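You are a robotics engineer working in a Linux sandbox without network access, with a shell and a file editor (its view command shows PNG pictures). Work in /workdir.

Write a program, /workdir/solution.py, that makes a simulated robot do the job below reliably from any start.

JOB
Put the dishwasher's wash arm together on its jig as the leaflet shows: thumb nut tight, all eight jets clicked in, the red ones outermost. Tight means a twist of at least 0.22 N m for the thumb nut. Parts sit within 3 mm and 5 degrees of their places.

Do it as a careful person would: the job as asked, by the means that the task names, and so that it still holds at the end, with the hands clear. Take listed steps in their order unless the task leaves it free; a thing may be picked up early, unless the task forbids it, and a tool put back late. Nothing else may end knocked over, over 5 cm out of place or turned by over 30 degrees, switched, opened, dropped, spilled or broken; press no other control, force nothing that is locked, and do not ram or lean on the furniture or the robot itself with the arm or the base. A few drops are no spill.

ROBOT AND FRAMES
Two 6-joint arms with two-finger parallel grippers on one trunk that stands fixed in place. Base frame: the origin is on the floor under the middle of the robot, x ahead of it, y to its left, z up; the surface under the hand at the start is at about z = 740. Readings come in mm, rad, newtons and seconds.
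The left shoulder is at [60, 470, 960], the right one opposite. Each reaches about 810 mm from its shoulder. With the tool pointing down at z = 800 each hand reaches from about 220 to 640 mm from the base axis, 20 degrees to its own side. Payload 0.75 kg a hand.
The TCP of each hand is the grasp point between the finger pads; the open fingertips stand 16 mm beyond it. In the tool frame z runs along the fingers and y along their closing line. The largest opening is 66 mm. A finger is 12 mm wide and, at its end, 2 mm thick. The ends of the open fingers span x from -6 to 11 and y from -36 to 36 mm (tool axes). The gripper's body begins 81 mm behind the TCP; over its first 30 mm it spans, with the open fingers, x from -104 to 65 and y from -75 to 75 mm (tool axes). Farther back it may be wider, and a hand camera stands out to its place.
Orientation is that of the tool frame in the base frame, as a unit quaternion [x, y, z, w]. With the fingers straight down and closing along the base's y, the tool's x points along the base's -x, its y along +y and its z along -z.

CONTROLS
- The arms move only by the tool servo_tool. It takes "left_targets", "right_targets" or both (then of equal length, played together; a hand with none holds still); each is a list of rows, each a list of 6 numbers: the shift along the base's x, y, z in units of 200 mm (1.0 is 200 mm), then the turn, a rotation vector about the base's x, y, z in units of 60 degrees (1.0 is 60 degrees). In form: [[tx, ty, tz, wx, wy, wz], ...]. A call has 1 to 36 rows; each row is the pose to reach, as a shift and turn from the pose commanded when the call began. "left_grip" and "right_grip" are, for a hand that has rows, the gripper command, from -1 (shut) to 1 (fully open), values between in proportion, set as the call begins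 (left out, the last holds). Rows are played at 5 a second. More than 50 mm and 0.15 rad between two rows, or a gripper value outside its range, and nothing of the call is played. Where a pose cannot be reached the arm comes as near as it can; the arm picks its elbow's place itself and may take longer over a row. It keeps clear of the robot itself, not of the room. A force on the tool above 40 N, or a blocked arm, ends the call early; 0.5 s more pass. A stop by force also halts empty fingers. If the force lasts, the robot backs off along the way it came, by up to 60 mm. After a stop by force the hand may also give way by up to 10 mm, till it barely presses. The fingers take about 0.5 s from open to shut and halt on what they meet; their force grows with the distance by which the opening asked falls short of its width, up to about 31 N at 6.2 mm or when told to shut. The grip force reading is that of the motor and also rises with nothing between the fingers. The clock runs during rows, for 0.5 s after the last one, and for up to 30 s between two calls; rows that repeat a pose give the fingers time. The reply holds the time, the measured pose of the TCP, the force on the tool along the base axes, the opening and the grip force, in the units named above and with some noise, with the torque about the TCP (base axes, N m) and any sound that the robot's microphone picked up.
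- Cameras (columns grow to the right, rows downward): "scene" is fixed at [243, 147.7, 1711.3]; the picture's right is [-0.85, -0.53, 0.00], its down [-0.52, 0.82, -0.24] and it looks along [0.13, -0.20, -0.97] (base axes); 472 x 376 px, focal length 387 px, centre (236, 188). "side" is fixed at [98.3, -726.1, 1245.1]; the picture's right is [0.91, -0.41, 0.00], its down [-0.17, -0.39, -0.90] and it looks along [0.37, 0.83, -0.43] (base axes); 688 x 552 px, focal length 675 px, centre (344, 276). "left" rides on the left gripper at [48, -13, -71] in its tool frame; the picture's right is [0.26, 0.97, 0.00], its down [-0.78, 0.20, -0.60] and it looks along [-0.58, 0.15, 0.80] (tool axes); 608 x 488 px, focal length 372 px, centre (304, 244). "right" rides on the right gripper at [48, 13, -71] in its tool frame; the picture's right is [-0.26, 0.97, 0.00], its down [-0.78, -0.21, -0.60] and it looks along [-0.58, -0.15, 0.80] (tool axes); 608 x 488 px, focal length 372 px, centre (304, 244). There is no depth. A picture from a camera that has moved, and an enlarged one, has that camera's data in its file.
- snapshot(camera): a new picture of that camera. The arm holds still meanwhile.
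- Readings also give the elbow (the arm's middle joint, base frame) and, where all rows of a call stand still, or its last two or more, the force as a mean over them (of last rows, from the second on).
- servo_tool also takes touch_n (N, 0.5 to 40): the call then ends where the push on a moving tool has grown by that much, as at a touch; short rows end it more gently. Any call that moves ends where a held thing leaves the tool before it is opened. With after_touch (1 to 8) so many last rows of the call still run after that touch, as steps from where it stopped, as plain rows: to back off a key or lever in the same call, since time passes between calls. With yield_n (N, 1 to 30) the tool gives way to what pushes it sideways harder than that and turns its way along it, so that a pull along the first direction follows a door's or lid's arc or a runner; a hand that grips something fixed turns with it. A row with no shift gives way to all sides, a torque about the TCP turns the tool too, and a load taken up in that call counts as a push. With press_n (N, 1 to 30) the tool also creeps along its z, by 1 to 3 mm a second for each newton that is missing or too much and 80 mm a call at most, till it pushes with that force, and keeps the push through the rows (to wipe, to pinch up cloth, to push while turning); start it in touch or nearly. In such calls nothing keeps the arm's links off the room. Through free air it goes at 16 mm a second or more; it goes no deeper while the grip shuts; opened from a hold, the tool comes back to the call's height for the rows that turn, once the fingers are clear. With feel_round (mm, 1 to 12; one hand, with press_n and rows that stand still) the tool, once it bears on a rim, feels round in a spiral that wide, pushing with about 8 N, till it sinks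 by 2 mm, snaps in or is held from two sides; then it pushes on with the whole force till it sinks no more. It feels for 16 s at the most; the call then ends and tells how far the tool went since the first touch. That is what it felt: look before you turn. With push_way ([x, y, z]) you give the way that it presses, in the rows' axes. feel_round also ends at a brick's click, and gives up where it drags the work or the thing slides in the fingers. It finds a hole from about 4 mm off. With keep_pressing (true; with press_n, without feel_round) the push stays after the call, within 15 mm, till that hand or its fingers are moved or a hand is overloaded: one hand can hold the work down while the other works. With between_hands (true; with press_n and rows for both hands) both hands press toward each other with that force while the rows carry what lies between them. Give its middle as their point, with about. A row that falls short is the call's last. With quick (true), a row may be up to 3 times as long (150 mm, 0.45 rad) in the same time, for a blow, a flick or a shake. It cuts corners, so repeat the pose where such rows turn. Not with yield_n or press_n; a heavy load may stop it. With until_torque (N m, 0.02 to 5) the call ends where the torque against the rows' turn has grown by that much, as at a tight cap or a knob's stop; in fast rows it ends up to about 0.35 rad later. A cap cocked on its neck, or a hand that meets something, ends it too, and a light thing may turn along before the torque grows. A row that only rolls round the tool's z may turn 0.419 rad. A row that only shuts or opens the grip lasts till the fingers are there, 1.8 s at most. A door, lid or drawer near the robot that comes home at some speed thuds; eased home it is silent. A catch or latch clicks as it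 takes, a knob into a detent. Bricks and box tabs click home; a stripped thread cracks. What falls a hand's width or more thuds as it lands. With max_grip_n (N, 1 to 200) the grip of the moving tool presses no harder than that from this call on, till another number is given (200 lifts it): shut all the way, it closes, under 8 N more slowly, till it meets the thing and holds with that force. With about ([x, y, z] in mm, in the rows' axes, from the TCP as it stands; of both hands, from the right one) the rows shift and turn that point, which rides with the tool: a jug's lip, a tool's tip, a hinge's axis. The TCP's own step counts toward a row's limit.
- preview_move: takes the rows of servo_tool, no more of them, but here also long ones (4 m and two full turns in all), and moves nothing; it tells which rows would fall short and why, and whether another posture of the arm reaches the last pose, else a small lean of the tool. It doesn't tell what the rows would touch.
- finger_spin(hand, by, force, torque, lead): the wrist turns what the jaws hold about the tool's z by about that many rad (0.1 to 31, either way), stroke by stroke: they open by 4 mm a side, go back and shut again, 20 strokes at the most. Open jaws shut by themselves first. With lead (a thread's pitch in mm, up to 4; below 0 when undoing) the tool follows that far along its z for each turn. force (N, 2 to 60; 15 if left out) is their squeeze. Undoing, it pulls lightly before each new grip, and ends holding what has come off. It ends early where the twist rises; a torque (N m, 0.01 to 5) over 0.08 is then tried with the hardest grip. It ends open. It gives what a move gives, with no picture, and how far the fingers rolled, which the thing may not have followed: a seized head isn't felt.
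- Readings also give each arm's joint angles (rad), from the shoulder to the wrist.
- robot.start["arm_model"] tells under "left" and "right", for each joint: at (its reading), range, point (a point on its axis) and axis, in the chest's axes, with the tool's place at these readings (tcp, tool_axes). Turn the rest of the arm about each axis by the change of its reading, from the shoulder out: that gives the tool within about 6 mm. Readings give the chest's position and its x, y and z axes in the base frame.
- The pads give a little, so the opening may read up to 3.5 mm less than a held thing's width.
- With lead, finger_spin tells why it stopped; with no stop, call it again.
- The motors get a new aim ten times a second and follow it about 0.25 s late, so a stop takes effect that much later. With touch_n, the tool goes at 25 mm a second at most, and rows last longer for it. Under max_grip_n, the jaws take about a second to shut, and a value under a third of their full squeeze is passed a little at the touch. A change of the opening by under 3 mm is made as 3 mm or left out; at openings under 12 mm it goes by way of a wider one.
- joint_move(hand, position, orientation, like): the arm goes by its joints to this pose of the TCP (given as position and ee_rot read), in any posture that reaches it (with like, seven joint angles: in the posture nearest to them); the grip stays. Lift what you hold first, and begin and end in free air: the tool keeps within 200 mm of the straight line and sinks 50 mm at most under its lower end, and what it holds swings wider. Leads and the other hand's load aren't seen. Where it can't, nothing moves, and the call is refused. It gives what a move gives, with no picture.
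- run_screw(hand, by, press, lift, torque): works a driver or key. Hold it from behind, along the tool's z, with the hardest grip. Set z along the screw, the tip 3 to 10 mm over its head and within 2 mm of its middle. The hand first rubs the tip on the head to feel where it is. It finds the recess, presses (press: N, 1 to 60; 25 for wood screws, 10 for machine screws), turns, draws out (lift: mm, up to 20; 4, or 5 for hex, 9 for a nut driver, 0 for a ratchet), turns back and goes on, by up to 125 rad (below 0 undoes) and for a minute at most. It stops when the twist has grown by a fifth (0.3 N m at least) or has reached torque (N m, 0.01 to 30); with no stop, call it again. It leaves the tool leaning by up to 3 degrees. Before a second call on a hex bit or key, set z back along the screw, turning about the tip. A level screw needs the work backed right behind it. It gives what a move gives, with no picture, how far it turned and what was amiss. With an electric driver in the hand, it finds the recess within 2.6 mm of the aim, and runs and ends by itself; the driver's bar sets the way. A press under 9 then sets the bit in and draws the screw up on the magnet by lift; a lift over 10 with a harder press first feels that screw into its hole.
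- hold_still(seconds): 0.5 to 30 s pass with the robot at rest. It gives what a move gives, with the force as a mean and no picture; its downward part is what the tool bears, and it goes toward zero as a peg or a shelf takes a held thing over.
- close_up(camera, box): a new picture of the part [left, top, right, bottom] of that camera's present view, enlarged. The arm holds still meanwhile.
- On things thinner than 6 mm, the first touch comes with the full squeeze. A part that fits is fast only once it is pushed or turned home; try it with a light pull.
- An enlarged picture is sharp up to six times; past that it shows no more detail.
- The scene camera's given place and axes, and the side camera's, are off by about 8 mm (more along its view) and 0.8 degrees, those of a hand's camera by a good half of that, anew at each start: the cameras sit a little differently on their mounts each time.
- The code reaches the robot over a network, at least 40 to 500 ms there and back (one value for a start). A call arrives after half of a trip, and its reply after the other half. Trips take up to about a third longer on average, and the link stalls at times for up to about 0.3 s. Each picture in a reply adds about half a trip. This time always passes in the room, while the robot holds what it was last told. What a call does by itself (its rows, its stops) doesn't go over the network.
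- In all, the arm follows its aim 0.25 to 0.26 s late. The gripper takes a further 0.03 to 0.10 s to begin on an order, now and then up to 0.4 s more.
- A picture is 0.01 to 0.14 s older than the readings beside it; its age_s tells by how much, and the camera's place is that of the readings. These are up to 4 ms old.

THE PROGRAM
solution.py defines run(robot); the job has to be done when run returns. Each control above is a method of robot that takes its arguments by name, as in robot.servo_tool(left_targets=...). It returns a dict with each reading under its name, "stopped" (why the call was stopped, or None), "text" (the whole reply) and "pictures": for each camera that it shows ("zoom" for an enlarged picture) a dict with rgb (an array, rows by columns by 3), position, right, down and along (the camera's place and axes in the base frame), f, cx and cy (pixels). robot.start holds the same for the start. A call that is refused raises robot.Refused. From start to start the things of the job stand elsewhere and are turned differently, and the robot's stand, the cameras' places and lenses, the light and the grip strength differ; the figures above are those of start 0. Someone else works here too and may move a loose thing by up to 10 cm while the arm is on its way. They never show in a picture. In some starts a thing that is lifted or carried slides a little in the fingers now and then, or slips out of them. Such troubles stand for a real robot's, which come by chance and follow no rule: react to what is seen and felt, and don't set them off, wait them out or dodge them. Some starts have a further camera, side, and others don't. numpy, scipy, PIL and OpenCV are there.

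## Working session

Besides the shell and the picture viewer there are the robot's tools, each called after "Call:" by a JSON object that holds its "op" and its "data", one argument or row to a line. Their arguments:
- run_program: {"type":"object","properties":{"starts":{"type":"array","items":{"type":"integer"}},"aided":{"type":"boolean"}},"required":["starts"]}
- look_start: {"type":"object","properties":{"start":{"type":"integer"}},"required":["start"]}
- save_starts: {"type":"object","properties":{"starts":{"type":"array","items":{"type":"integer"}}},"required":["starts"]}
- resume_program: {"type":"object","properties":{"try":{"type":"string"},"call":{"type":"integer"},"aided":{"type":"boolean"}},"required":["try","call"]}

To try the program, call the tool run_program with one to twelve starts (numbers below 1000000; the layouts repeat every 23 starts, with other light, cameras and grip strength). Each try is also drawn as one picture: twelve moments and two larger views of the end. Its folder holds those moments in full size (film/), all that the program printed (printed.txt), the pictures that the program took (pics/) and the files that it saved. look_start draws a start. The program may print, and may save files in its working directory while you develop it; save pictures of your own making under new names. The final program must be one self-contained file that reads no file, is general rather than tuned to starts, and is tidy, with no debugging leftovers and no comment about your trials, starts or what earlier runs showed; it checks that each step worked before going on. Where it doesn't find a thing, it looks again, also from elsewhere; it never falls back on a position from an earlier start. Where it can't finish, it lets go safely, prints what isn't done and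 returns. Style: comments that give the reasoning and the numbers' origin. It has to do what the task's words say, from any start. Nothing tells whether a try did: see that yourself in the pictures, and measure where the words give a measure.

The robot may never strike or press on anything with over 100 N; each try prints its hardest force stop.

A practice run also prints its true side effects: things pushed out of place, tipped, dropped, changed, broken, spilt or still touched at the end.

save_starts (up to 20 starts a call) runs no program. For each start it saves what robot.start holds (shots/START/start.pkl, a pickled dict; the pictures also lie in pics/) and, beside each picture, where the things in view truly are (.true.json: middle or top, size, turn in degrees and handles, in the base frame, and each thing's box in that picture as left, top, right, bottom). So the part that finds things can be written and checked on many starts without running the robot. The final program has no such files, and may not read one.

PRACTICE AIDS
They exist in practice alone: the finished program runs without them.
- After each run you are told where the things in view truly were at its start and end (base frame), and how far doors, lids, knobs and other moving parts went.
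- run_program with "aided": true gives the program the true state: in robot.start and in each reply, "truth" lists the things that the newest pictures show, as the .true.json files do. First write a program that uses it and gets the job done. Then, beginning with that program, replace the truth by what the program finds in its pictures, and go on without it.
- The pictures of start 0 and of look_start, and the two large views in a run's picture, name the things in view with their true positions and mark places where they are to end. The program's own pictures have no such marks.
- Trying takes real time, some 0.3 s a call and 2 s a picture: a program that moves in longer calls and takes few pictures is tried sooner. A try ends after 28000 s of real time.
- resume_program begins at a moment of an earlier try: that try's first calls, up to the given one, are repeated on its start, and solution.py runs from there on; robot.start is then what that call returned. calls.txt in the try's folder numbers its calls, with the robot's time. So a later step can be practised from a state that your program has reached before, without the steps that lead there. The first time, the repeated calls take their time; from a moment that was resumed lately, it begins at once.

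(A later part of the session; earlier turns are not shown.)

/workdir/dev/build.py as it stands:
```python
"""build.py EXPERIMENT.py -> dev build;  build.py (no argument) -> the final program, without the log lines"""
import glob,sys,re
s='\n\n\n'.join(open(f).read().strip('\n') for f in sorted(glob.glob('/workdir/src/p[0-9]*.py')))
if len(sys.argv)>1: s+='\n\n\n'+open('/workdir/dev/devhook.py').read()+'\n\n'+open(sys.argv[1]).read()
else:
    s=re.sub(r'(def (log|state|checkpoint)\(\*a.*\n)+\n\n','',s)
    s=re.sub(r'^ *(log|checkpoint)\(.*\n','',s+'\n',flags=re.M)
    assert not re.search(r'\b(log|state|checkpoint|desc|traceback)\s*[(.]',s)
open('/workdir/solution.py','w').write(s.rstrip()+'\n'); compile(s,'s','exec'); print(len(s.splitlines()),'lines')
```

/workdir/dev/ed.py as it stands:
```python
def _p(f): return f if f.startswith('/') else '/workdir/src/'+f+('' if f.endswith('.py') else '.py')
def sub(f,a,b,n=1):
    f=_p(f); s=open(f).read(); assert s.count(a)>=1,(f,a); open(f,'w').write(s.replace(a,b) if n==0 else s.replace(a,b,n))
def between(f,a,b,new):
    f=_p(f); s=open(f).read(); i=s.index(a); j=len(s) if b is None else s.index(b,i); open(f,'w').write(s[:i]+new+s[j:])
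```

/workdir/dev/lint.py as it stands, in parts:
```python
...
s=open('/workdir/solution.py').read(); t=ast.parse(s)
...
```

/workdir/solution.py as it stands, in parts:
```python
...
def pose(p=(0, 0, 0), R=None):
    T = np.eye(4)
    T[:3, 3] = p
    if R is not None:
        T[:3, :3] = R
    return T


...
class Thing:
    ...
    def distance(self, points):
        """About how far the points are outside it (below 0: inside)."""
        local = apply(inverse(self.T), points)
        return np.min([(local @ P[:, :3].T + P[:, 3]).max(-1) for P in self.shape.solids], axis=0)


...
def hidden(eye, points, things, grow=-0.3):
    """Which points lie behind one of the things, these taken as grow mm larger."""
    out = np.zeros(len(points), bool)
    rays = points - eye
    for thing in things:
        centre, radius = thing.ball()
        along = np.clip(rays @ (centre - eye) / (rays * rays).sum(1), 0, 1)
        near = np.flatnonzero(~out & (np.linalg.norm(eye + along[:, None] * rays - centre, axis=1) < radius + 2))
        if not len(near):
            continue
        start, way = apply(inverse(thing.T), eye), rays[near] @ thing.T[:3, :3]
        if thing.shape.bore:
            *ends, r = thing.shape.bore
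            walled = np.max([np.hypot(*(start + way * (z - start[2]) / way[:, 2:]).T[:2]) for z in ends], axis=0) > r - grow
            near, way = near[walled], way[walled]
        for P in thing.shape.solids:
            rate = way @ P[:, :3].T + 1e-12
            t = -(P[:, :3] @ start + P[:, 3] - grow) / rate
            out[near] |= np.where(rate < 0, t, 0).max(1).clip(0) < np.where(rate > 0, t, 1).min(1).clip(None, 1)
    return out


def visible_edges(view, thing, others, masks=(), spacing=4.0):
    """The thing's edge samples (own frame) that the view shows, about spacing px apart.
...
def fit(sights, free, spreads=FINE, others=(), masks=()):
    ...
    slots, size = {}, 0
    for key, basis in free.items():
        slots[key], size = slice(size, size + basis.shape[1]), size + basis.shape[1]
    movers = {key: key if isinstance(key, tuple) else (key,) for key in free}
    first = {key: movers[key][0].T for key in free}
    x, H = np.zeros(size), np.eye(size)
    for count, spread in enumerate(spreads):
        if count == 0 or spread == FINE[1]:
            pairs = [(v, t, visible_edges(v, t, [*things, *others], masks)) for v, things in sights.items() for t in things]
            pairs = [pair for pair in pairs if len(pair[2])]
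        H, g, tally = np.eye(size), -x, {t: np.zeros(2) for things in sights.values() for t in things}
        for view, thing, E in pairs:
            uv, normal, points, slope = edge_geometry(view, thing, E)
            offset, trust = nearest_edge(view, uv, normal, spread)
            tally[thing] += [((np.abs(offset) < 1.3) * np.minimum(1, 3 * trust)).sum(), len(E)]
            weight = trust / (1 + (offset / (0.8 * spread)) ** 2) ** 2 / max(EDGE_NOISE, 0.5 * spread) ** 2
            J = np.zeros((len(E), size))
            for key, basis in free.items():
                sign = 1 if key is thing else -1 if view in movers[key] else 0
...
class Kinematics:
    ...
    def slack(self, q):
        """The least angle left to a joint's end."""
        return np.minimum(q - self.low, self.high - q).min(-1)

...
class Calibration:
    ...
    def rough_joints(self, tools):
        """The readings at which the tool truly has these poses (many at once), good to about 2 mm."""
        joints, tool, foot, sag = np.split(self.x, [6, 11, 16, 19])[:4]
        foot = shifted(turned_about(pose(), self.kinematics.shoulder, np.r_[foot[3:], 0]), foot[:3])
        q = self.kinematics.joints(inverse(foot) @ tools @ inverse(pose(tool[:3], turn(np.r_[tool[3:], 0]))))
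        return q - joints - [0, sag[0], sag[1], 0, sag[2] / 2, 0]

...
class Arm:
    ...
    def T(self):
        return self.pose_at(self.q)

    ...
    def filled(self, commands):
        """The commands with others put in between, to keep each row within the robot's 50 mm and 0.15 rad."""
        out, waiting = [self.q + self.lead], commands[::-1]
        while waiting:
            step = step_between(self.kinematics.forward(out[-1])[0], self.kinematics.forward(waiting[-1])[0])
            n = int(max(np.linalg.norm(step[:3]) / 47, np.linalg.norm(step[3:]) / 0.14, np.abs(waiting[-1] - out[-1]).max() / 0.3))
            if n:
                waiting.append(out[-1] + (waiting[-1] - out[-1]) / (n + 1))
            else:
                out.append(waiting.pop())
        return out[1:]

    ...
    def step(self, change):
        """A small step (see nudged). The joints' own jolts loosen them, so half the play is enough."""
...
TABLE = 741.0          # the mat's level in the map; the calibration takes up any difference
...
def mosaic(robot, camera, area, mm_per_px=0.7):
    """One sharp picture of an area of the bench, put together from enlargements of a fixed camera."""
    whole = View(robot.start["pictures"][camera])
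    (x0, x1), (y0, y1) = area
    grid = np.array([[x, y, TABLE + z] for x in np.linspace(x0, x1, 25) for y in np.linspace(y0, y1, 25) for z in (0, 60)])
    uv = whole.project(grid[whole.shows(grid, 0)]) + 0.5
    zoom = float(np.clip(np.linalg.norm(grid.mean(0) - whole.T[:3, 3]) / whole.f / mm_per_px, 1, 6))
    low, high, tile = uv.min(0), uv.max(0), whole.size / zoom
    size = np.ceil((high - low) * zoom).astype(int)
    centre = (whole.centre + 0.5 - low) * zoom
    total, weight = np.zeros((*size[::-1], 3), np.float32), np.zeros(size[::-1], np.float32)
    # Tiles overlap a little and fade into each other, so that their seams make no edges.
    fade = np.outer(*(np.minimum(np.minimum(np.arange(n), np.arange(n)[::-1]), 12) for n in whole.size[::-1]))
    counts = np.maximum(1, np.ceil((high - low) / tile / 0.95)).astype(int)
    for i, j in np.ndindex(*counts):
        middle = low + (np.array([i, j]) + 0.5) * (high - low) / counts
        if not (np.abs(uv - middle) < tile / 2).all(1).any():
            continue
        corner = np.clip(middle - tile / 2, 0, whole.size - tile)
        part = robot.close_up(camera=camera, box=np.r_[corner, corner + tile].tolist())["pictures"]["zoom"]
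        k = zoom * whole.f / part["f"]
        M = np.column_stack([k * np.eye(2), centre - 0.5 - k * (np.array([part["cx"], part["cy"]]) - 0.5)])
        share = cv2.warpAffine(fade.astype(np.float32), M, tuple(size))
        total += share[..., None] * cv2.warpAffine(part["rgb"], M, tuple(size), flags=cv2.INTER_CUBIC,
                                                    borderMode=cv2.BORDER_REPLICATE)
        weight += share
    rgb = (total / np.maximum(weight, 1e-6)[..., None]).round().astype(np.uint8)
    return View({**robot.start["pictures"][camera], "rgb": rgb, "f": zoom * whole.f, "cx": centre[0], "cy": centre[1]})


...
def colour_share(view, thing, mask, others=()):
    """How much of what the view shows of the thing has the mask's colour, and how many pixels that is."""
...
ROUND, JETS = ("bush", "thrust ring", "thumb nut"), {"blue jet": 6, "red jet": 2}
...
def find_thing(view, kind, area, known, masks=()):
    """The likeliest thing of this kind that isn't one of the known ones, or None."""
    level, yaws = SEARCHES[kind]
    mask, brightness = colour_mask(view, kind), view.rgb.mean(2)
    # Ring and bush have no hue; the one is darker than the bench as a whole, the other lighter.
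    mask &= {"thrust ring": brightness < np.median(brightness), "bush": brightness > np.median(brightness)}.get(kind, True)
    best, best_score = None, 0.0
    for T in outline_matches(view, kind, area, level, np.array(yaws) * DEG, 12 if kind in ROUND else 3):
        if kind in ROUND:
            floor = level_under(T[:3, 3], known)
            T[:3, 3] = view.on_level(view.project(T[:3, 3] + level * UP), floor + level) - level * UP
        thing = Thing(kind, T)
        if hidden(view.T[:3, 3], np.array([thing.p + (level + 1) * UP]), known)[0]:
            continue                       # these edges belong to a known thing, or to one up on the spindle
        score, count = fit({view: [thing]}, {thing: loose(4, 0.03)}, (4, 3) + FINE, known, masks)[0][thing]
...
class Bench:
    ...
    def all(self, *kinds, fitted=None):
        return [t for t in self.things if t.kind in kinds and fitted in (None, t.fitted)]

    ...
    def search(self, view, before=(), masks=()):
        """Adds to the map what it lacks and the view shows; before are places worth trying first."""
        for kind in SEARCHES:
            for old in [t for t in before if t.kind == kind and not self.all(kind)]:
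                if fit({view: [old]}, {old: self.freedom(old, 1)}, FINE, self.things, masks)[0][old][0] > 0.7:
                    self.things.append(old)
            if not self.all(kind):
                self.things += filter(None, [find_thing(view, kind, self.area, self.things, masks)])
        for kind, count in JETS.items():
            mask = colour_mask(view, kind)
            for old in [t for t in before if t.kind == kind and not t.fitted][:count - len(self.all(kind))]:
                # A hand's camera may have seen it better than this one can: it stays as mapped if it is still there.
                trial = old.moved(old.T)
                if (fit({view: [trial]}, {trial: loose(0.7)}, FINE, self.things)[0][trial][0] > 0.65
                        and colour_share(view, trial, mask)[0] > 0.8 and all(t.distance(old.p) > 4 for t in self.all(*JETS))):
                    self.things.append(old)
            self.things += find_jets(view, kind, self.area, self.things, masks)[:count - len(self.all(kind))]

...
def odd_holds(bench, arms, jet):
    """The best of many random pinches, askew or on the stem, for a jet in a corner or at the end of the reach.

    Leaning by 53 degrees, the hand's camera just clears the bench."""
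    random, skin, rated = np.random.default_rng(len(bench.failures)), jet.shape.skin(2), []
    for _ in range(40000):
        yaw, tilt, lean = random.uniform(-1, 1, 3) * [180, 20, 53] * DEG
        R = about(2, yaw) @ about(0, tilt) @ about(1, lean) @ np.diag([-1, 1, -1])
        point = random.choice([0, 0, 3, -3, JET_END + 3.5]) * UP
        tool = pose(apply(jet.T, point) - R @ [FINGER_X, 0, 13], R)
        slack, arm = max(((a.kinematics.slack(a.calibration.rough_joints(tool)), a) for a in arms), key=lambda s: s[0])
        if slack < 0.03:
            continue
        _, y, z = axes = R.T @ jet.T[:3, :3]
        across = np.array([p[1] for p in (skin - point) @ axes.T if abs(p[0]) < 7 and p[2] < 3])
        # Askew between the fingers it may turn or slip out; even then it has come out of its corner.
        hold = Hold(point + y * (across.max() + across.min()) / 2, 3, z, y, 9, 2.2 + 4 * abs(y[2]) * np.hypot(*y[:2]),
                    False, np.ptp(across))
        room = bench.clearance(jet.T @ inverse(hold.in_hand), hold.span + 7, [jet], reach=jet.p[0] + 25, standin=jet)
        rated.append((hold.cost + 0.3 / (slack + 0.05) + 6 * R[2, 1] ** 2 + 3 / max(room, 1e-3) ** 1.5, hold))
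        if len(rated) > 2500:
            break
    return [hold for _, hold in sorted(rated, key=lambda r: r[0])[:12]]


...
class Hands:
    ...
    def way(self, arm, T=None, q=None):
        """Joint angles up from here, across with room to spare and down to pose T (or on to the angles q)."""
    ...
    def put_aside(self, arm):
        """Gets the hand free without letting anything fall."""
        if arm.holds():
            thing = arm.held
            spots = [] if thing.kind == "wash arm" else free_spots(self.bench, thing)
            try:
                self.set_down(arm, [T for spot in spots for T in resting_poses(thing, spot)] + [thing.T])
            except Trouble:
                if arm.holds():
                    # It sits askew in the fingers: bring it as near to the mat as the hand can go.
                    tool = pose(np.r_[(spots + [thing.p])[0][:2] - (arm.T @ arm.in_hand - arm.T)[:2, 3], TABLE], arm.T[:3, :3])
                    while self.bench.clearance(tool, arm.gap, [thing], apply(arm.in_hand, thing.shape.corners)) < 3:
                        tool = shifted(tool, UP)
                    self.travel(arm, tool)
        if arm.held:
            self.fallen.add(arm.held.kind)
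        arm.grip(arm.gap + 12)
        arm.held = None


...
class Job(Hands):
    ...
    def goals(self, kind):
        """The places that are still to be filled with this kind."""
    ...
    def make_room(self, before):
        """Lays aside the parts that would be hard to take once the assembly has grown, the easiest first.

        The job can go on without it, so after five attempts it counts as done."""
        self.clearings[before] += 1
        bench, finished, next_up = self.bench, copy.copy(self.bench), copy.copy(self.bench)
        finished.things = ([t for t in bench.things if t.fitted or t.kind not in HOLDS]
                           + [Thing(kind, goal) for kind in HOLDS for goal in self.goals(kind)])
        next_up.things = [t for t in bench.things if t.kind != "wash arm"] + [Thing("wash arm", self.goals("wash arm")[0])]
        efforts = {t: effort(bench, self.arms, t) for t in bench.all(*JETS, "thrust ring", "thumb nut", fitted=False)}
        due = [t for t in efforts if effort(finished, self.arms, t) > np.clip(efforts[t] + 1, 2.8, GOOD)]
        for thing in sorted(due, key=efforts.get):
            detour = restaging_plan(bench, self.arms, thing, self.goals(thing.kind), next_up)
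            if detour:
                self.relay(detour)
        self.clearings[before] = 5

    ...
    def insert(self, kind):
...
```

```bash
cd /workdir && cat > /tmp/e.py <<'EOF'
import sys; sys.path.insert(0,'/workdir/dev')
from ed import *
sub('p3_vision','''            walled = np.max([np.hypot(*(start + way * (z - start[2]) / way[:, 2:]).T[:2]) for z in ends], axis=0) > r - grow
''','''            off_axis = [np.hypot(*(start + way * (z - start[2]) / way[:, 2:]).T[:2]) for z in ends]
            walled = np.max(off_axis, axis=0) > r - grow
''')
sub('p3_vision','''            pairs = [(v, t, visible_edges(v, t, [*things, *others], masks)) for v, things in sights.items() for t in things]
''','''            pairs = [(v, t, visible_edges(v, t, [*things, *others], masks))
                     for v, things in sights.items() for t in things]
''')
sub('p4_arm','''            n = int(max(np.linalg.norm(step[:3]) / 47, np.linalg.norm(step[3:]) / 0.14, np.abs(waiting[-1] - out[-1]).max() / 0.3))
''','''            n = int(max(np.linalg.norm(step[:3]) / 47, np.linalg.norm(step[3:]) / 0.14,
                        np.abs(waiting[-1] - out[-1]).max() / 0.3))
''')
sub('p5_survey','''    grid = np.array([[x, y, TABLE + z] for x in np.linspace(x0, x1, 25) for y in np.linspace(y0, y1, 25) for z in (0, 60)])
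''','''    grid = np.array(list(itertools.product(np.linspace(x0, x1, 25), np.linspace(y0, y1, 25), (TABLE, TABLE + 60))))
''')
sub('p5_survey','''    mask &= {"thrust ring": brightness < np.median(brightness), "bush": brightness > np.median(brightness)}.get(kind, True)
''','''    middling = np.median(brightness)
    mask &= {"thrust ring": brightness < middling, "bush": brightness > middling}.get(kind, True)
''')
sub('p6_bench','''                        and colour_share(view, trial, mask)[0] > 0.8 and all(t.distance(old.p) > 4 for t in self.all(*JETS))):
''','''                        and colour_share(view, trial, mask)[0] > 0.8
                        and all(t.distance(old.p) > 4 for t in self.all(*JETS))):
''')
sub('p8_moves','''                    tool = pose(np.r_[(spots + [thing.p])[0][:2] - (arm.T @ arm.in_hand - arm.T)[:2, 3], TABLE], arm.T[:3, :3])
''','''                    spot = (spots + [thing.p])[0] - (arm.T @ arm.in_hand - arm.T)[:3, 3]
                    tool = pose(np.r_[spot[:2], TABLE], arm.T[:3, :3])
''')
sub('p9_job','''        next_up.things = [t for t in bench.things if t.kind != "wash arm"] + [Thing("wash arm", self.goals("wash arm")[0])]
''','''        next_up.things = ([t for t in bench.things if t.kind != "wash arm"]
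                          + [Thing("wash arm", self.goals("wash arm")[0])])
''')
sub('p7_plan','''        slack, arm = max(((a.kinematics.slack(a.calibration.rough_joints(tool)), a) for a in arms), key=lambda s: s[0])
''','''        slack = max(arm.kinematics.slack(arm.calibration.rough_joints(tool)) for arm in arms)
''')
EOF
python /tmp/e.py && python dev/build.py && python dev/lint.py; cp solution.py dev/final_v1.py; grep -n "^ *#" solution.py | grep -iE "run|start|trial|tried|test"
```

```text
2267 lines
unused top set()
undefined set()
391:    # An edge that runs another way than the model's changes sideways, too, and counts less.
```

Call:
{"op": "run_program", "data": {
  "starts": [12,13,14,15,16,17,18,19,20,21,22]
}}

```text
start 12: the program ran to its end; ended at 1734 s after 1034 calls; force stops 0; side effects: none; picture: runs/054_start12/film.png
truly, at the start (base frame, mm): bearing bush middle [355.0, -88.0, 758.0], turned 151.0 degrees; wash arm middle [590.0, 203.0, 755.0], turned -85.0 degrees; thrust ring middle [408.0, -186.0, 747.0], turned -145.0 degrees; thumb nut middle [420.0, -95.0, 750.0], turned -40.0 degrees; blue jet middle [520.0, -20.0, 756.0], turned -28.0 degrees; blue jet middle [521.0, 267.0, 750.0], turned -24.0 degrees; blue jet middle [384.0, 15.0, 750.0], turned 101.0 degrees; red jet middle [454.0, 21.0, 750.0], turned -96.0 degrees; blue jet middle [482.0, -97.0, 750.0], turned -110.0 degrees; blue jet middle [436.0, 316.0, 748.0], turned -126.0 degrees; blue jet middle [659.0, 106.0, 750.0], turned 109.0 degrees; red jet middle [323.0, 278.0, 750.0], turned -122.0 degrees; jet drainer middle [395.0, 160.0, 749.0], turned -90.0 degrees; scrap tray middle [435.0, 400.0, 756.0], turned -90.0 degrees; knurled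 nut middle [525.0, 545.0, 890.0], turned -90.0 degrees; spray guard middle [525.0, 545.0, 872.0], turned -90.0 degrees
truly, at the end (base frame, mm): bearing bush middle [520.0, 40.0, 788.0], turned 166.0 degrees; wash arm middle [520.0, 40.0, 793.0], turned -90.0 degrees; thrust ring middle [520.0, 40.0, 813.0], turned 170.0 degrees; thumb nut middle [520.0, 40.0, 828.0], turned 37.0 degrees; blue jet middle [520.0, 158.0, 802.0], turned -175.0 degrees; blue jet middle [520.0, 86.0, 802.0], turned -171.0 degrees; blue jet middle [520.0, -42.0, 802.0], turned -177.0 degrees; red jet middle [520.0, -114.0, 802.0], turned 174.0 degrees; blue jet middle [520.0, -78.0, 802.0], turned 169.0 degrees; blue jet middle [520.0, 122.0, 802.0], turned 3.0 degrees; blue jet middle [520.0, -6.0, 802.0], turned 10.0 degrees; red jet middle [520.0, 194.0, 802.0], turned -154.0 degrees
While trying to make room: the blue jet can't be taken as it lies
While trying to put the thumb nut on: the right arm was stopped in row 7 (right hand): the held thing left the tool; the commanded pose is now the measured one
While trying to click in a blue jet: the left arm was stopped in row 7 (left hand): the held thing left the tool; the commanded pose is now the measured one
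The wash arm is put together.

start 13: the program ran to its end; ended at 1342 s after 949 calls; force stops 0; side effects: none; picture: runs/054_start13/film.png
truly, at the start (base frame, mm): bearing bush middle [373.0, -97.0, 758.0], turned 29.0 degrees; wash arm middle [569.0, 131.0, 755.0], turned -89.0 degrees; thrust ring middle [355.0, -171.0, 747.0], turned -39.0 degrees; thumb nut middle [287.0, -88.0, 750.0], turned 46.0 degrees; blue jet middle [337.0, 308.0, 748.0], turned 24.0 degrees; blue jet middle [293.0, 11.0, 750.0], turned -3.0 degrees; blue jet middle [462.0, 111.0, 756.0], turned -144.0 degrees; red jet middle [276.0, 302.0, 748.0], turned -40.0 degrees; blue jet middle [381.0, -29.0, 750.0], turned 23.0 degrees; blue jet middle [488.0, -148.0, 750.0], turned -45.0 degrees; blue jet middle [535.0, -106.0, 750.0], turned 105.0 degrees; red jet middle [497.0, 15.0, 756.0], turned 9.0 degrees; jet drainer middle [345.0, 160.0, 749.0], turned -90.0 degrees; scrap tray middle [385.0, 400.0, 756.0], turned -90.0 degrees
truly, at the end (base frame, mm): bearing bush middle [470.0, 40.0, 788.0], turned -16.0 degrees; wash arm middle [470.0, 41.0, 793.0], turned -90.0 degrees; thrust ring middle [470.0, 40.0, 813.0], turned -131.0 degrees; thumb nut middle [470.0, 40.0, 828.0], turned 58.0 degrees; blue jet middle [470.0, 123.0, 802.0], turned -165.0 degrees; blue jet middle [470.0, 87.0, 802.0], turned 168.0 degrees; blue jet middle [470.0, 159.0, 802.0], turned -155.0 degrees; red jet middle [470.0, 195.0, 802.0], turned -178.0 degrees; blue jet middle [469.0, -77.0, 802.0], turned -92.0 degrees; blue jet middle [470.0, -5.0, 802.0], turned -155.0 degrees; blue jet middle [470.0, -41.0, 802.0], turned -91.0 degrees; red jet middle [469.0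, -113.0, 802.0], turned 77.0 degrees; jet drainer middle [345.0, 160.0, 749.0], turned -90.0 degrees
While trying to click in a red jet: the red jet isn't where it was
While trying to click in a red jet: a red jet isn't where it was
The wash arm is put together.

start 14: the program ran to its end; ended at 3554 s after 2595 calls; force stops 0; side effects: none; picture: runs/054_start14/film.png
truly, at the start (base frame, mm): bearing bush middle [391.0, 23.0, 758.0], turned -146.0 degrees; wash arm middle [578.0, 229.0, 755.0], turned -88.0 degrees; thrust ring middle [537.0, -56.0, 747.0], turned -127.0 degrees; thumb nut middle [368.0, -130.0, 750.0], turned -68.0 degrees; blue jet middle [408.0, 144.0, 750.0], turned -91.0 degrees; blue jet middle [308.0, -69.0, 750.0], turned -104.0 degrees; blue jet middle [291.0, 345.0, 750.0], turned 176.0 degrees; red jet middle [343.0, 337.0, 750.0], turned -178.0 degrees; blue jet middle [400.0, 95.0, 750.0], turned -120.0 degrees; blue jet middle [444.0, 266.0, 750.0], turned -48.0 degrees; blue jet middle [279.0, 72.0, 750.0], turned -69.0 degrees; red jet middle [500.0, 241.0, 750.0], turned 156.0 degrees; scrap tray middle [385.0, 450.0, 756.0], turned -90.0 degrees; jet drainer middle [345.0, 210.0, 749.0], turned -90.0 degrees; knurled nut middle [475.0, 595.0, 890.0], turned -90.0 degrees; spray guard middle [475.0, 595.0, 872.0], turned -90.0 degrees
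truly, at the end (base frame, mm): bearing bush middle [470.0, 90.0, 788.0], turned -131.0 degrees; wash arm middle [470.0, 91.0, 793.0], turned -90.0 degrees; thrust ring middle [470.0, 90.0, 813.0], turned -99.0 degrees; thumb nut middle [470.0, 90.0, 828.0], turned -63.0 degrees; blue jet middle [470.0, 9.0, 802.0], turned 154.0 degrees; blue jet middle [470.0, 209.0, 802.0], turned 89.0 degrees; blue jet middle [470.0, 173.0, 802.0], turned 101.0 degrees; red jet middle [470.0, 245.0, 802.0], turned 87.0 degrees; blue jet middle [470.0, -27.0, 802.0], turned -79.0 degrees; blue jet middle [470.0, 45.0, 802.0], turned 168.0 degrees; blue jet middle [470.0, 137.0, 802.0], turned 102.0 degrees; red jet middle [470.0, -63.0, 802.0], turned 173.0 degrees; jet drainer middle [345.0, 210.0, 749.0], turned -90.0 degrees
While trying to tighten the thumb nut: the thumb nut doesn't get tight
While trying to tighten the thumb nut: the thumb nut doesn't get tight
While trying to tighten the thumb nut: the thumb nut doesn't get tight
While trying to tighten the thumb nut: the thumb nut doesn't get tight
The wash arm is put together.

start 15: the program ran to its end; ended at 1671 s after 1115 calls; force stops 0; side effects: none; picture: runs/054_start15/film.png
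truly, at the start (base frame, mm): bearing bush middle [308.0, 41.0, 758.0], turned 132.0 degrees; wash arm middle [641.0, -54.0, 755.0], turned -81.0 degrees; thrust ring middle [350.0, -68.0, 747.0], turned 158.0 degrees; thumb nut middle [415.0, -134.0, 750.0], turned 4.0 degrees; blue jet middle [533.0, 235.0, 750.0], turned 2.0 degrees; blue jet middle [526.0, -173.0, 750.0], turned 87.0 degrees; blue jet middle [392.0, -12.0, 750.0], turned 167.0 degrees; red jet middle [349.0, -142.0, 750.0], turned -154.0 degrees; blue jet middle [580.0, 153.0, 750.0], turned 38.0 degrees; blue jet middle [563.0, -168.0, 750.0], turned -69.0 degrees; blue jet middle [651.0, 166.0, 750.0], turned 137.0 degrees; red jet middle [373.0, 241.0, 750.0], turned 131.0 degrees; jet drainer middle [395.0, 110.0, 749.0], turned -90.0 degrees; scrap tray middle [435.0, 350.0, 756.0], turned -90.0 degrees; knurled nut middle [525.0, 495.0, 890.0], turned -90.0 degrees; spray guard middle [525.0, 495.0, 872.0], turned -90.0 degrees
truly, at the end (base frame, mm): bearing bush middle [520.0, -10.0, 788.0], turned 58.0 degrees; wash arm middle [520.0, -10.0, 793.0], turned -90.0 degrees; thrust ring middle [520.0, -10.0, 813.0], turned 98.0 degrees; thumb nut middle [520.0, -10.0, 828.0], turned -45.0 degrees; blue jet middle [520.0, 108.0, 802.0], turned 165.0 degrees; blue jet middle [520.0, -92.0, 802.0], turned -146.0 degrees; blue jet middle [520.0, -56.0, 802.0], turned -98.0 degrees; red jet middle [519.0, -164.0, 802.0], turned -90.0 degrees; blue jet middle [520.0, 36.0, 802.0], turned 92.0 degrees; blue jet middle [519.0, -128.0, 802.0], turned -90.0 degrees; blue jet middle [520.0, 72.0, 802.0], turned 115.0 degrees; red jet middle [521.0, 144.0, 802.0], turned 95.0 degrees
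While trying to click in a red jet: the red jet can't be taken as it lies
The wash arm is put together.

start 16: the program ran to its end; ended at 1434 s after 965 calls; force stops 0; side effects: none; picture: runs/054_start16/film.png
truly, at the start (base frame, mm): bearing bush middle [632.0, -61.0, 758.0], turned -103.0 degrees; wash arm middle [592.0, 201.0, 755.0], turned 79.0 degrees; thrust ring middle [400.0, -101.0, 747.0], turned -114.0 degrees; thumb nut middle [318.0, -95.0, 750.0], turned 69.0 degrees; blue jet middle [461.0, 272.0, 750.0], turned -87.0 degrees; blue jet middle [372.0, -38.0, 750.0], turned -54.0 degrees; blue jet middle [434.0, -186.0, 750.0], turned -114.0 degrees; red jet middle [531.0, 125.0, 750.0], turned 144.0 degrees; blue jet middle [321.0, 4.0, 750.0], turned -65.0 degrees; blue jet middle [428.0, 175.0, 750.0], turned -78.0 degrees; blue jet middle [280.0, -200.0, 750.0], turned 119.0 degrees; red jet middle [399.0, 21.0, 750.0], turned -97.0 degrees; jet drainer middle [345.0, 160.0, 749.0], turned -90.0 degrees; scrap tray middle [385.0, 400.0, 756.0], turned -90.0 degrees
truly, at the end (base frame, mm): bearing bush middle [470.0, 40.0, 788.0], turned -62.0 degrees; wash arm middle [471.0, 40.0, 793.0], turned 90.0 degrees; thrust ring middle [470.0, 40.0, 813.0], turned -56.0 degrees; thumb nut middle [470.0, 40.0, 828.0], turned -21.0 degrees; blue jet middle [471.0, 158.0, 802.0], turned 79.0 degrees; blue jet middle [471.0, -6.0, 802.0], turned -177.0 degrees; blue jet middle [471.0, -42.0, 802.0], turned -103.0 degrees; red jet middle [470.0, -114.0, 802.0], turned -64.0 degrees; blue jet middle [471.0, 122.0, 802.0], turned 103.0 degrees; blue jet middle [471.0, 86.0, 802.0], turned 100.0 degrees; blue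 jet middle [470.0, -78.0, 802.0], turned -180.0 degrees; red jet middle [471.0, 194.0, 802.0], turned 122.0 degrees; jet drainer middle [345.0, 160.0, 749.0], turned -90.0 degrees
While trying to click in a blue jet: the blue jet isn't where it was
While trying to click in a blue jet: a blue jet isn't where it was
The wash arm is put together.

start 17: the program ran to its end; ended at 1507 s after 915 calls; force stops 0; side effects: none; picture: runs/054_start17/film.png
truly, at the start (base frame, mm): bearing bush middle [421.0, -164.0, 758.0], turned -65.0 degrees; wash arm middle [576.0, 23.0, 755.0], turned -78.0 degrees; thrust ring middle [313.0, -101.0, 747.0], turned -116.0 degrees; thumb nut middle [283.0, -175.0, 750.0], turned -58.0 degrees; blue jet middle [526.0, 286.0, 750.0], turned -121.0 degrees; blue jet middle [333.0, 278.0, 750.0], turned -179.0 degrees; blue jet middle [401.0, 216.0, 750.0], turned 125.0 degrees; red jet middle [464.0, 122.0, 756.0], turned 161.0 degrees; blue jet middle [483.0, 240.0, 750.0], turned 103.0 degrees; blue jet middle [322.0, 9.0, 750.0], turned -67.0 degrees; blue jet middle [467.0, 308.0, 748.0], turned -102.0 degrees; red jet middle [389.0, -18.0, 750.0], turned -167.0 degrees; jet drainer middle [345.0, 160.0, 749.0], turned -90.0 degrees; scrap tray middle [385.0, 400.0, 756.0], turned -90.0 degrees
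truly, at the end (base frame, mm): bearing bush middle [470.0, 40.0, 788.0], turned -108.0 degrees; wash arm middle [470.0, 40.0, 793.0], turned -90.0 degrees; thrust ring middle [470.0, 40.0, 813.0], turned 180.0 degrees; thumb nut middle [470.0, 40.0, 828.0], turned -162.0 degrees; blue jet middle [469.0, -42.0, 802.0], turned 173.0 degrees; blue jet middle [470.0, 122.0, 802.0], turned 91.0 degrees; blue jet middle [471.0, 158.0, 802.0], turned -34.0 degrees; red jet middle [471.0, 194.0, 802.0], turned -168.0 degrees; blue jet middle [470.0, -6.0, 802.0], turned 168.0 degrees; blue jet middle [469.0, -78.0, 802.0], turned -102.0 degrees; blue jet middle [470.0, 86.0, 802.0], turned 146.0 degrees; red jet middle [469.0, -114.0, 802.0], turned -102.0 degrees; jet drainer middle [345.0, 160.0, 749.0], turned -90.0 degrees
While trying to make room: a red jet isn't where it was
The wash arm is put together.

start 18: the program ran to its end; ended at 1789 s after 1119 calls; force stops 0; side effects: none; picture: runs/054_start18/film.png
truly, at the start (base frame, mm): bearing bush middle [434.0, -135.0, 758.0], turned 175.0 degrees; wash arm middle [652.0, -47.0, 755.0], turned 89.0 degrees; thrust ring middle [401.0, -76.0, 747.0], turned -116.0 degrees; thumb nut middle [385.0, -242.0, 750.0], turned -47.0 degrees; blue jet middle [419.0, -12.0, 750.0], turned -103.0 degrees; blue jet middle [508.0, -89.0, 756.0], turned -42.0 degrees; blue jet middle [492.0, -217.0, 750.0], turned -39.0 degrees; red jet middle [541.0, -172.0, 750.0], turned -15.0 degrees; blue jet middle [592.0, 53.0, 750.0], turned -137.0 degrees; blue jet middle [486.0, -141.0, 750.0], turned -35.0 degrees; blue jet middle [340.0, -13.0, 750.0], turned -95.0 degrees; red jet middle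 [548.0, 204.0, 750.0], turned -144.0 degrees; jet drainer middle [395.0, 110.0, 749.0], turned -90.0 degrees
truly, at the end (base frame, mm): bearing bush middle [520.0, -10.0, 788.0], turned 141.0 degrees; wash arm middle [519.0, -10.0, 793.0], turned 90.0 degrees; thrust ring middle [520.0, -10.0, 813.0], turned -173.0 degrees; thumb nut middle [520.0, -10.0, 828.0], turned -139.0 degrees; blue jet middle [519.0, 72.0, 802.0], turned 118.0 degrees; blue jet middle [519.0, -128.0, 802.0], turned 129.0 degrees; blue jet middle [519.0, -56.0, 802.0], turned -110.0 degrees; red jet middle [519.0, -164.0, 802.0], turned -117.0 degrees; blue jet middle [519.0, -92.0, 802.0], turned -76.0 degrees; blue jet middle [519.0, 36.0, 802.0], turned 118.0 degrees; blue jet middle [519.0, 108.0, 802.0], turned 169.0 degrees; red jet middle [519.0, 144.0, 802.0], turned -153.0 degrees
While trying to make room: the blue jet isn't where it was
While trying to make room: a blue jet isn't where it was
While trying to put the wash arm on: the right hand lands on something
The wash arm is put together.

start 19: the program ran to its end; ended at 1987 s after 1052 calls; force stops 0; side effects: none; picture: runs/054_start19/film.png
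truly, at the start (base frame, mm): bearing bush middle [621.0, 226.0, 758.0], turned -33.0 degrees; wash arm middle [648.0, -87.0, 755.0], turned 91.0 degrees; thrust ring middle [552.0, -236.0, 747.0], turned 66.0 degrees; thumb nut middle [352.0, -193.0, 750.0], turned -60.0 degrees; blue jet middle [476.0, 181.0, 750.0], turned 10.0 degrees; blue jet middle [580.0, 23.0, 750.0], turned -56.0 degrees; blue jet middle [425.0, -84.0, 750.0], turned 127.0 degrees; red jet middle [305.0, 199.0, 748.0], turned 40.0 degrees; blue jet middle [536.0, 115.0, 750.0], turned 2.0 degrees; blue jet middle [362.0, -65.0, 750.0], turned 50.0 degrees; blue jet middle [313.0, 55.0, 750.0], turned 122.0 degrees; red jet middle [486.0, 230.0, 750.0], turned 172.0 degrees; jet drainer middle [395.0, 110.0, 749.0], turned -90.0 degrees; scrap tray middle [435.0, 350.0, 756.0], turned -90.0 degrees
truly, at the end (base frame, mm): bearing bush middle [520.0, -10.0, 788.0], turned -46.0 degrees; wash arm middle [520.0, -10.0, 793.0], turned 90.0 degrees; thrust ring middle [520.0, -10.0, 813.0], turned 65.0 degrees; thumb nut middle [520.0, -10.0, 828.0], turned -139.0 degrees; blue jet middle [520.0, 36.0, 802.0], turned 90.0 degrees; blue jet middle [520.0, 72.0, 802.0], turned 170.0 degrees; blue jet middle [520.0, -56.0, 802.0], turned -88.0 degrees; red jet middle [520.0, -164.0, 802.0], turned 154.0 degrees; blue jet middle [520.0, 108.0, 802.0], turned 169.0 degrees; blue jet middle [520.0, -92.0, 802.0], turned 169.0 degrees; blue jet middle [520.0, -128.0, 802.0], turned -77.0 degrees; red jet middle [520.0, 144.0, 802.0], turned -158.0 degrees
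While trying to click in a red jet: the red jet can't be taken as it lies
The wash arm is put together.

start 20: the program ran to its end; ended at 1149 s after 774 calls; force stops 0; side effects: none; picture: runs/054_start20/film.png
truly, at the start (base frame, mm): bearing bush middle [292.0, 211.0, 758.0], turned 162.0 degrees; wash arm middle [524.0, 60.0, 755.0], turned -89.0 degrees; thrust ring middle [428.0, 131.0, 747.0], turned 99.0 degrees; thumb nut middle [459.0, -252.0, 750.0], turned 47.0 degrees; blue jet middle [393.0, -186.0, 750.0], turned 118.0 degrees; blue jet middle [418.0, 219.0, 748.0], turned -31.0 degrees; blue jet middle [344.0, -66.0, 750.0], turned 94.0 degrees; red jet middle [373.0, -254.0, 750.0], turned -11.0 degrees; blue jet middle [329.0, -140.0, 750.0], turned 121.0 degrees; blue jet middle [614.0, -60.0, 750.0], turned -75.0 degrees; blue jet middle [297.0, -278.0, 750.0], turned 121.0 degrees; red jet middle [589.0, 22.0, 750.0], turned -123.0 degrees; jet drainer middle [345.0, 60.0, 749.0], turned -90.0 degrees; scrap tray middle [385.0, 300.0, 756.0], turned -90.0 degrees; knurled nut middle [475.0, 445.0, 890.0], turned -90.0 degrees; wash arm leaflet middle [779.0, -52.0, 873.0], turned -101.0 degrees
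truly, at the end (base frame, mm): bearing bush middle [470.0, -60.0, 788.0], turned -125.0 degrees; wash arm middle [470.0, -59.0, 793.0], turned -90.0 degrees; thrust ring middle [470.0, -60.0, 813.0], turned 145.0 degrees; thumb nut middle [470.0, -60.0, 828.0], turned -18.0 degrees; blue jet middle [470.0, -13.0, 802.0], turned 168.0 degrees; blue jet middle [470.0, 59.0, 802.0], turned 10.0 degrees; blue jet middle [470.0, -105.0, 803.0], turned -91.0 degrees; red jet middle [469.0, -213.0, 803.0], turned -92.0 degrees; blue jet middle [470.0, 23.0, 802.0], turned -164.0 degrees; blue jet middle [469.0, -141.0, 802.0], turned -158.0 degrees; blue jet middle [469.0, -177.0, 802.0], turned 152.0 degrees; red jet middle [470.0, 95.0, 802.0], turned 123.0 degrees
The wash arm is put together.

start 21: the program ran to its end; ended at 1807 s after 982 calls; force stops 0; side effects: none; picture: runs/054_start21/film.png
truly, at the start (base frame, mm): bearing bush middle [518.0, -71.0, 758.0], turned 163.0 degrees; wash arm middle [645.0, 116.0, 755.0], turned -90.0 degrees; thrust ring middle [426.0, 25.0, 747.0], turned 66.0 degrees; thumb nut middle [431.0, -54.0, 750.0], turned 150.0 degrees; blue jet middle [585.0, 338.0, 750.0], turned 4.0 degrees; blue jet middle [433.0, 89.0, 750.0], turned 137.0 degrees; blue jet middle [332.0, 119.0, 750.0], turned 154.0 degrees; red jet middle [509.0, 125.0, 756.0], turned -144.0 degrees; blue jet middle [350.0, 40.0, 750.0], turned 61.0 degrees; blue jet middle [363.0, -127.0, 750.0], turned -96.0 degrees; blue jet middle [321.0, 278.0, 750.0], turned 172.0 degrees; red jet middle [516.0, 159.0, 756.0], turned -81.0 degrees; jet drainer middle [395.0, 210.0, 749.0], turned -90.0 degrees
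truly, at the end (base frame, mm): bearing bush middle [520.0, 90.0, 788.0], turned 135.0 degrees; wash arm middle [520.0, 90.0, 793.0], turned -90.0 degrees; thrust ring middle [520.0, 91.0, 813.0], turned 78.0 degrees; thumb nut middle [520.0, 90.0, 828.0], turned 146.0 degrees; blue jet middle [520.0, 8.0, 802.0], turned 175.0 degrees; blue jet middle [520.0, 136.0, 802.0], turned 94.0 degrees; blue jet middle [520.0, 44.0, 802.0], turned -167.0 degrees; red jet middle [520.0, -64.0, 802.0], turned 155.0 degrees; blue jet middle [520.0, -28.0, 802.0], turned -92.0 degrees; blue jet middle [520.0, 208.0, 802.0], turned 107.0 degrees; blue jet middle [520.0, 172.0, 803.0], turned 94.0 degrees; red jet middle [520.0, 244.0, 802.0], turned 116.0 degrees
While trying to put the thumb nut on: the thumb nut doesn't find its way in
The wash arm is put together.

start 22: the program ran to its end; ended at 1660 s after 1106 calls; force stops 1, the hardest at 41 N; side effects: none; picture: runs/054_start22/film.png
truly, at the start (base frame, mm): bearing bush middle [349.0, -110.0, 758.0], turned 146.0 degrees; wash arm middle [640.0, 84.0, 755.0], turned -88.0 degrees; thrust ring middle [617.0, -156.0, 747.0], turned -151.0 degrees; thumb nut middle [358.0, -211.0, 750.0], turned 114.0 degrees; blue jet middle [608.0, 58.0, 750.0], turned -171.0 degrees; blue jet middle [531.0, -199.0, 750.0], turned -113.0 degrees; blue jet middle [307.0, 171.0, 748.0], turned 18.0 degrees; red jet middle [406.0, -45.0, 750.0], turned 9.0 degrees; blue jet middle [327.0, 259.0, 748.0], turned 98.0 degrees; blue jet middle [532.0, 279.0, 750.0], turned -83.0 degrees; blue jet middle [463.0, -182.0, 750.0], turned -87.0 degrees; red jet middle [422.0, -105.0, 750.0], turned 48.0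 degrees; jet drainer middle [395.0, 110.0, 749.0], turned -90.0 degrees; scrap tray middle [435.0, 350.0, 756.0], turned -90.0 degrees; knurled nut middle [525.0, 495.0, 890.0], turned -90.0 degrees; spray guard middle [525.0, 495.0, 872.0], turned -90.0 degrees
truly, at the end (base frame, mm): bearing bush middle [520.0, -10.0, 788.0], turned 74.0 degrees; wash arm middle [519.0, -9.0, 793.0], turned -90.0 degrees; thrust ring middle [520.0, -10.0, 813.0], turned -136.0 degrees; thumb nut middle [520.0, -10.0, 828.0], turned 65.0 degrees; blue jet middle [519.0, 109.0, 802.0], turned -170.0 degrees; blue jet middle [519.0, -55.0, 802.0], turned -116.0 degrees; blue jet middle [519.0, 37.0, 802.0], turned 103.0 degrees; red jet middle [519.0, -163.0, 802.0], turned -106.0 degrees; blue jet middle [519.0, -91.0, 802.0], turned 123.0 degrees; blue jet middle [519.0, 73.0, 802.0], turned 94.0 degrees; blue jet middle [519.0, -127.0, 802.0], turned -92.0 degrees; red jet middle [519.0, 145.0, 802.0], turned 97.0 degrees
While trying to make room: the blue jet can't be taken as it lies
While trying to make room: the left arm was stopped in row 1 (left hand): the force on the tool passed its limit at 41 N (the readings are from after the stop); the commanded pose is now the measured one
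While trying to put the bush on: the bush isn't where it was
The wash arm is put together.
```

```bash
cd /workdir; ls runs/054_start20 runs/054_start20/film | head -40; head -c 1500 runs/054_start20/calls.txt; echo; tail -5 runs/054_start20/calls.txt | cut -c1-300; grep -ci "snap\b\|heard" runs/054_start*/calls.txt
```

```text
runs/054_start20:
calls.txt
film
film.png
pics
printed.txt
solution.py

runs/054_start20/film:
00_0s.png
01_46s.png
02_81s.png
03_131s.png
04_194s.png
05_270s.png
06_375s.png
07_522s.png
08_713s.png
09_838s.png
10_980s.png
11_1149s.png
1 1.4 s servo_tool
2 2.8 s servo_tool
3 7.3 s servo_tool
4 8.3 s servo_tool
5 12.9 s servo_tool
6 13.8 s servo_tool
7 13.9 s close_up
8 14.1 s close_up
9 14.2 s close_up
10 14.4 s close_up
11 14.5 s close_up
12 14.7 s close_up
13 14.8 s close_up
14 15.0 s close_up
15 15.1 s close_up
16 15.3 s close_up
17 15.4 s close_up
18 15.6 s close_up
19 15.7 s close_up
20 15.9 s close_up
21 16.1 s close_up
22 24.7 s servo_tool
23 26.5 s servo_tool
24 26.5 s snapshot
25 28.2 s servo_tool
26 28.3 s snapshot
27 30.0 s servo_tool
28 30.1 s snapshot
29 31.8 s servo_tool
30 31.9 s snapshot
31 33.4 s servo_tool
32 33.4 s snapshot
33 36.8 s servo_tool
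34 36.9 s snapshot
35 41.6 s servo_tool
36 41.6 s snapshot
37 46.4 s servo_tool
38 48.5 s servo_tool
39 48.7 s snapshot
40 53.5 s servo_tool
41 58.1 s servo_tool
42 59.2 s servo_tool
43 63.2 s servo_tool
44 65.0 s servo_tool
45 65.1 s snapshot
46 66.8 s servo_tool
47 66.8 s snapshot
48 68.5 s servo_tool
49 68.6 s snapshot
50 70.5 s servo_tool
51 70.5 s snapshot
52 72.0 s servo_tool
53 72.1 s snapshot
54 75.8 s servo_tool
55 75.8 s snapshot
56 80.7 s servo_tool
57 80.8 s snapshot
58 85.5 s servo_tool
59 87.7 s servo_tool
60 87.7 s snapshot
61 101.4 s servo_tool
62 106.0 s servo_tool
63 108.2 s servo_tool
64 112.8 s servo_tool
65 114.8 s servo_tool
66 114.9 s snapshot
67 116.7 s servo_tool
68 116.8 s snapshot
69 118.2 s servo_tool
70 119.0 s servo_tool
71 120.0 s servo_tool
72 120.8 s servo_tool
73 121.5 s servo_tool
74 122.3 s servo_tool
75 123.1 s 
770 1136.7 s servo_tool
771 1138.3 s servo_tool
772 1142.9 s servo_tool
773 1147.5 s servo_tool
774 1149.1 s servo_tool
runs/054_start12/calls.txt:0
runs/054_start13/calls.txt:0
runs/054_start14/calls.txt:0
runs/054_start15/calls.txt:0
runs/054_start16/calls.txt:0
runs/054_start17/calls.txt:0
runs/054_start18/calls.txt:0
runs/054_start19/calls.txt:0
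runs/054_start20/calls.txt:0
runs/054_start21/calls.txt:0
runs/054_start22/calls.txt:0
```

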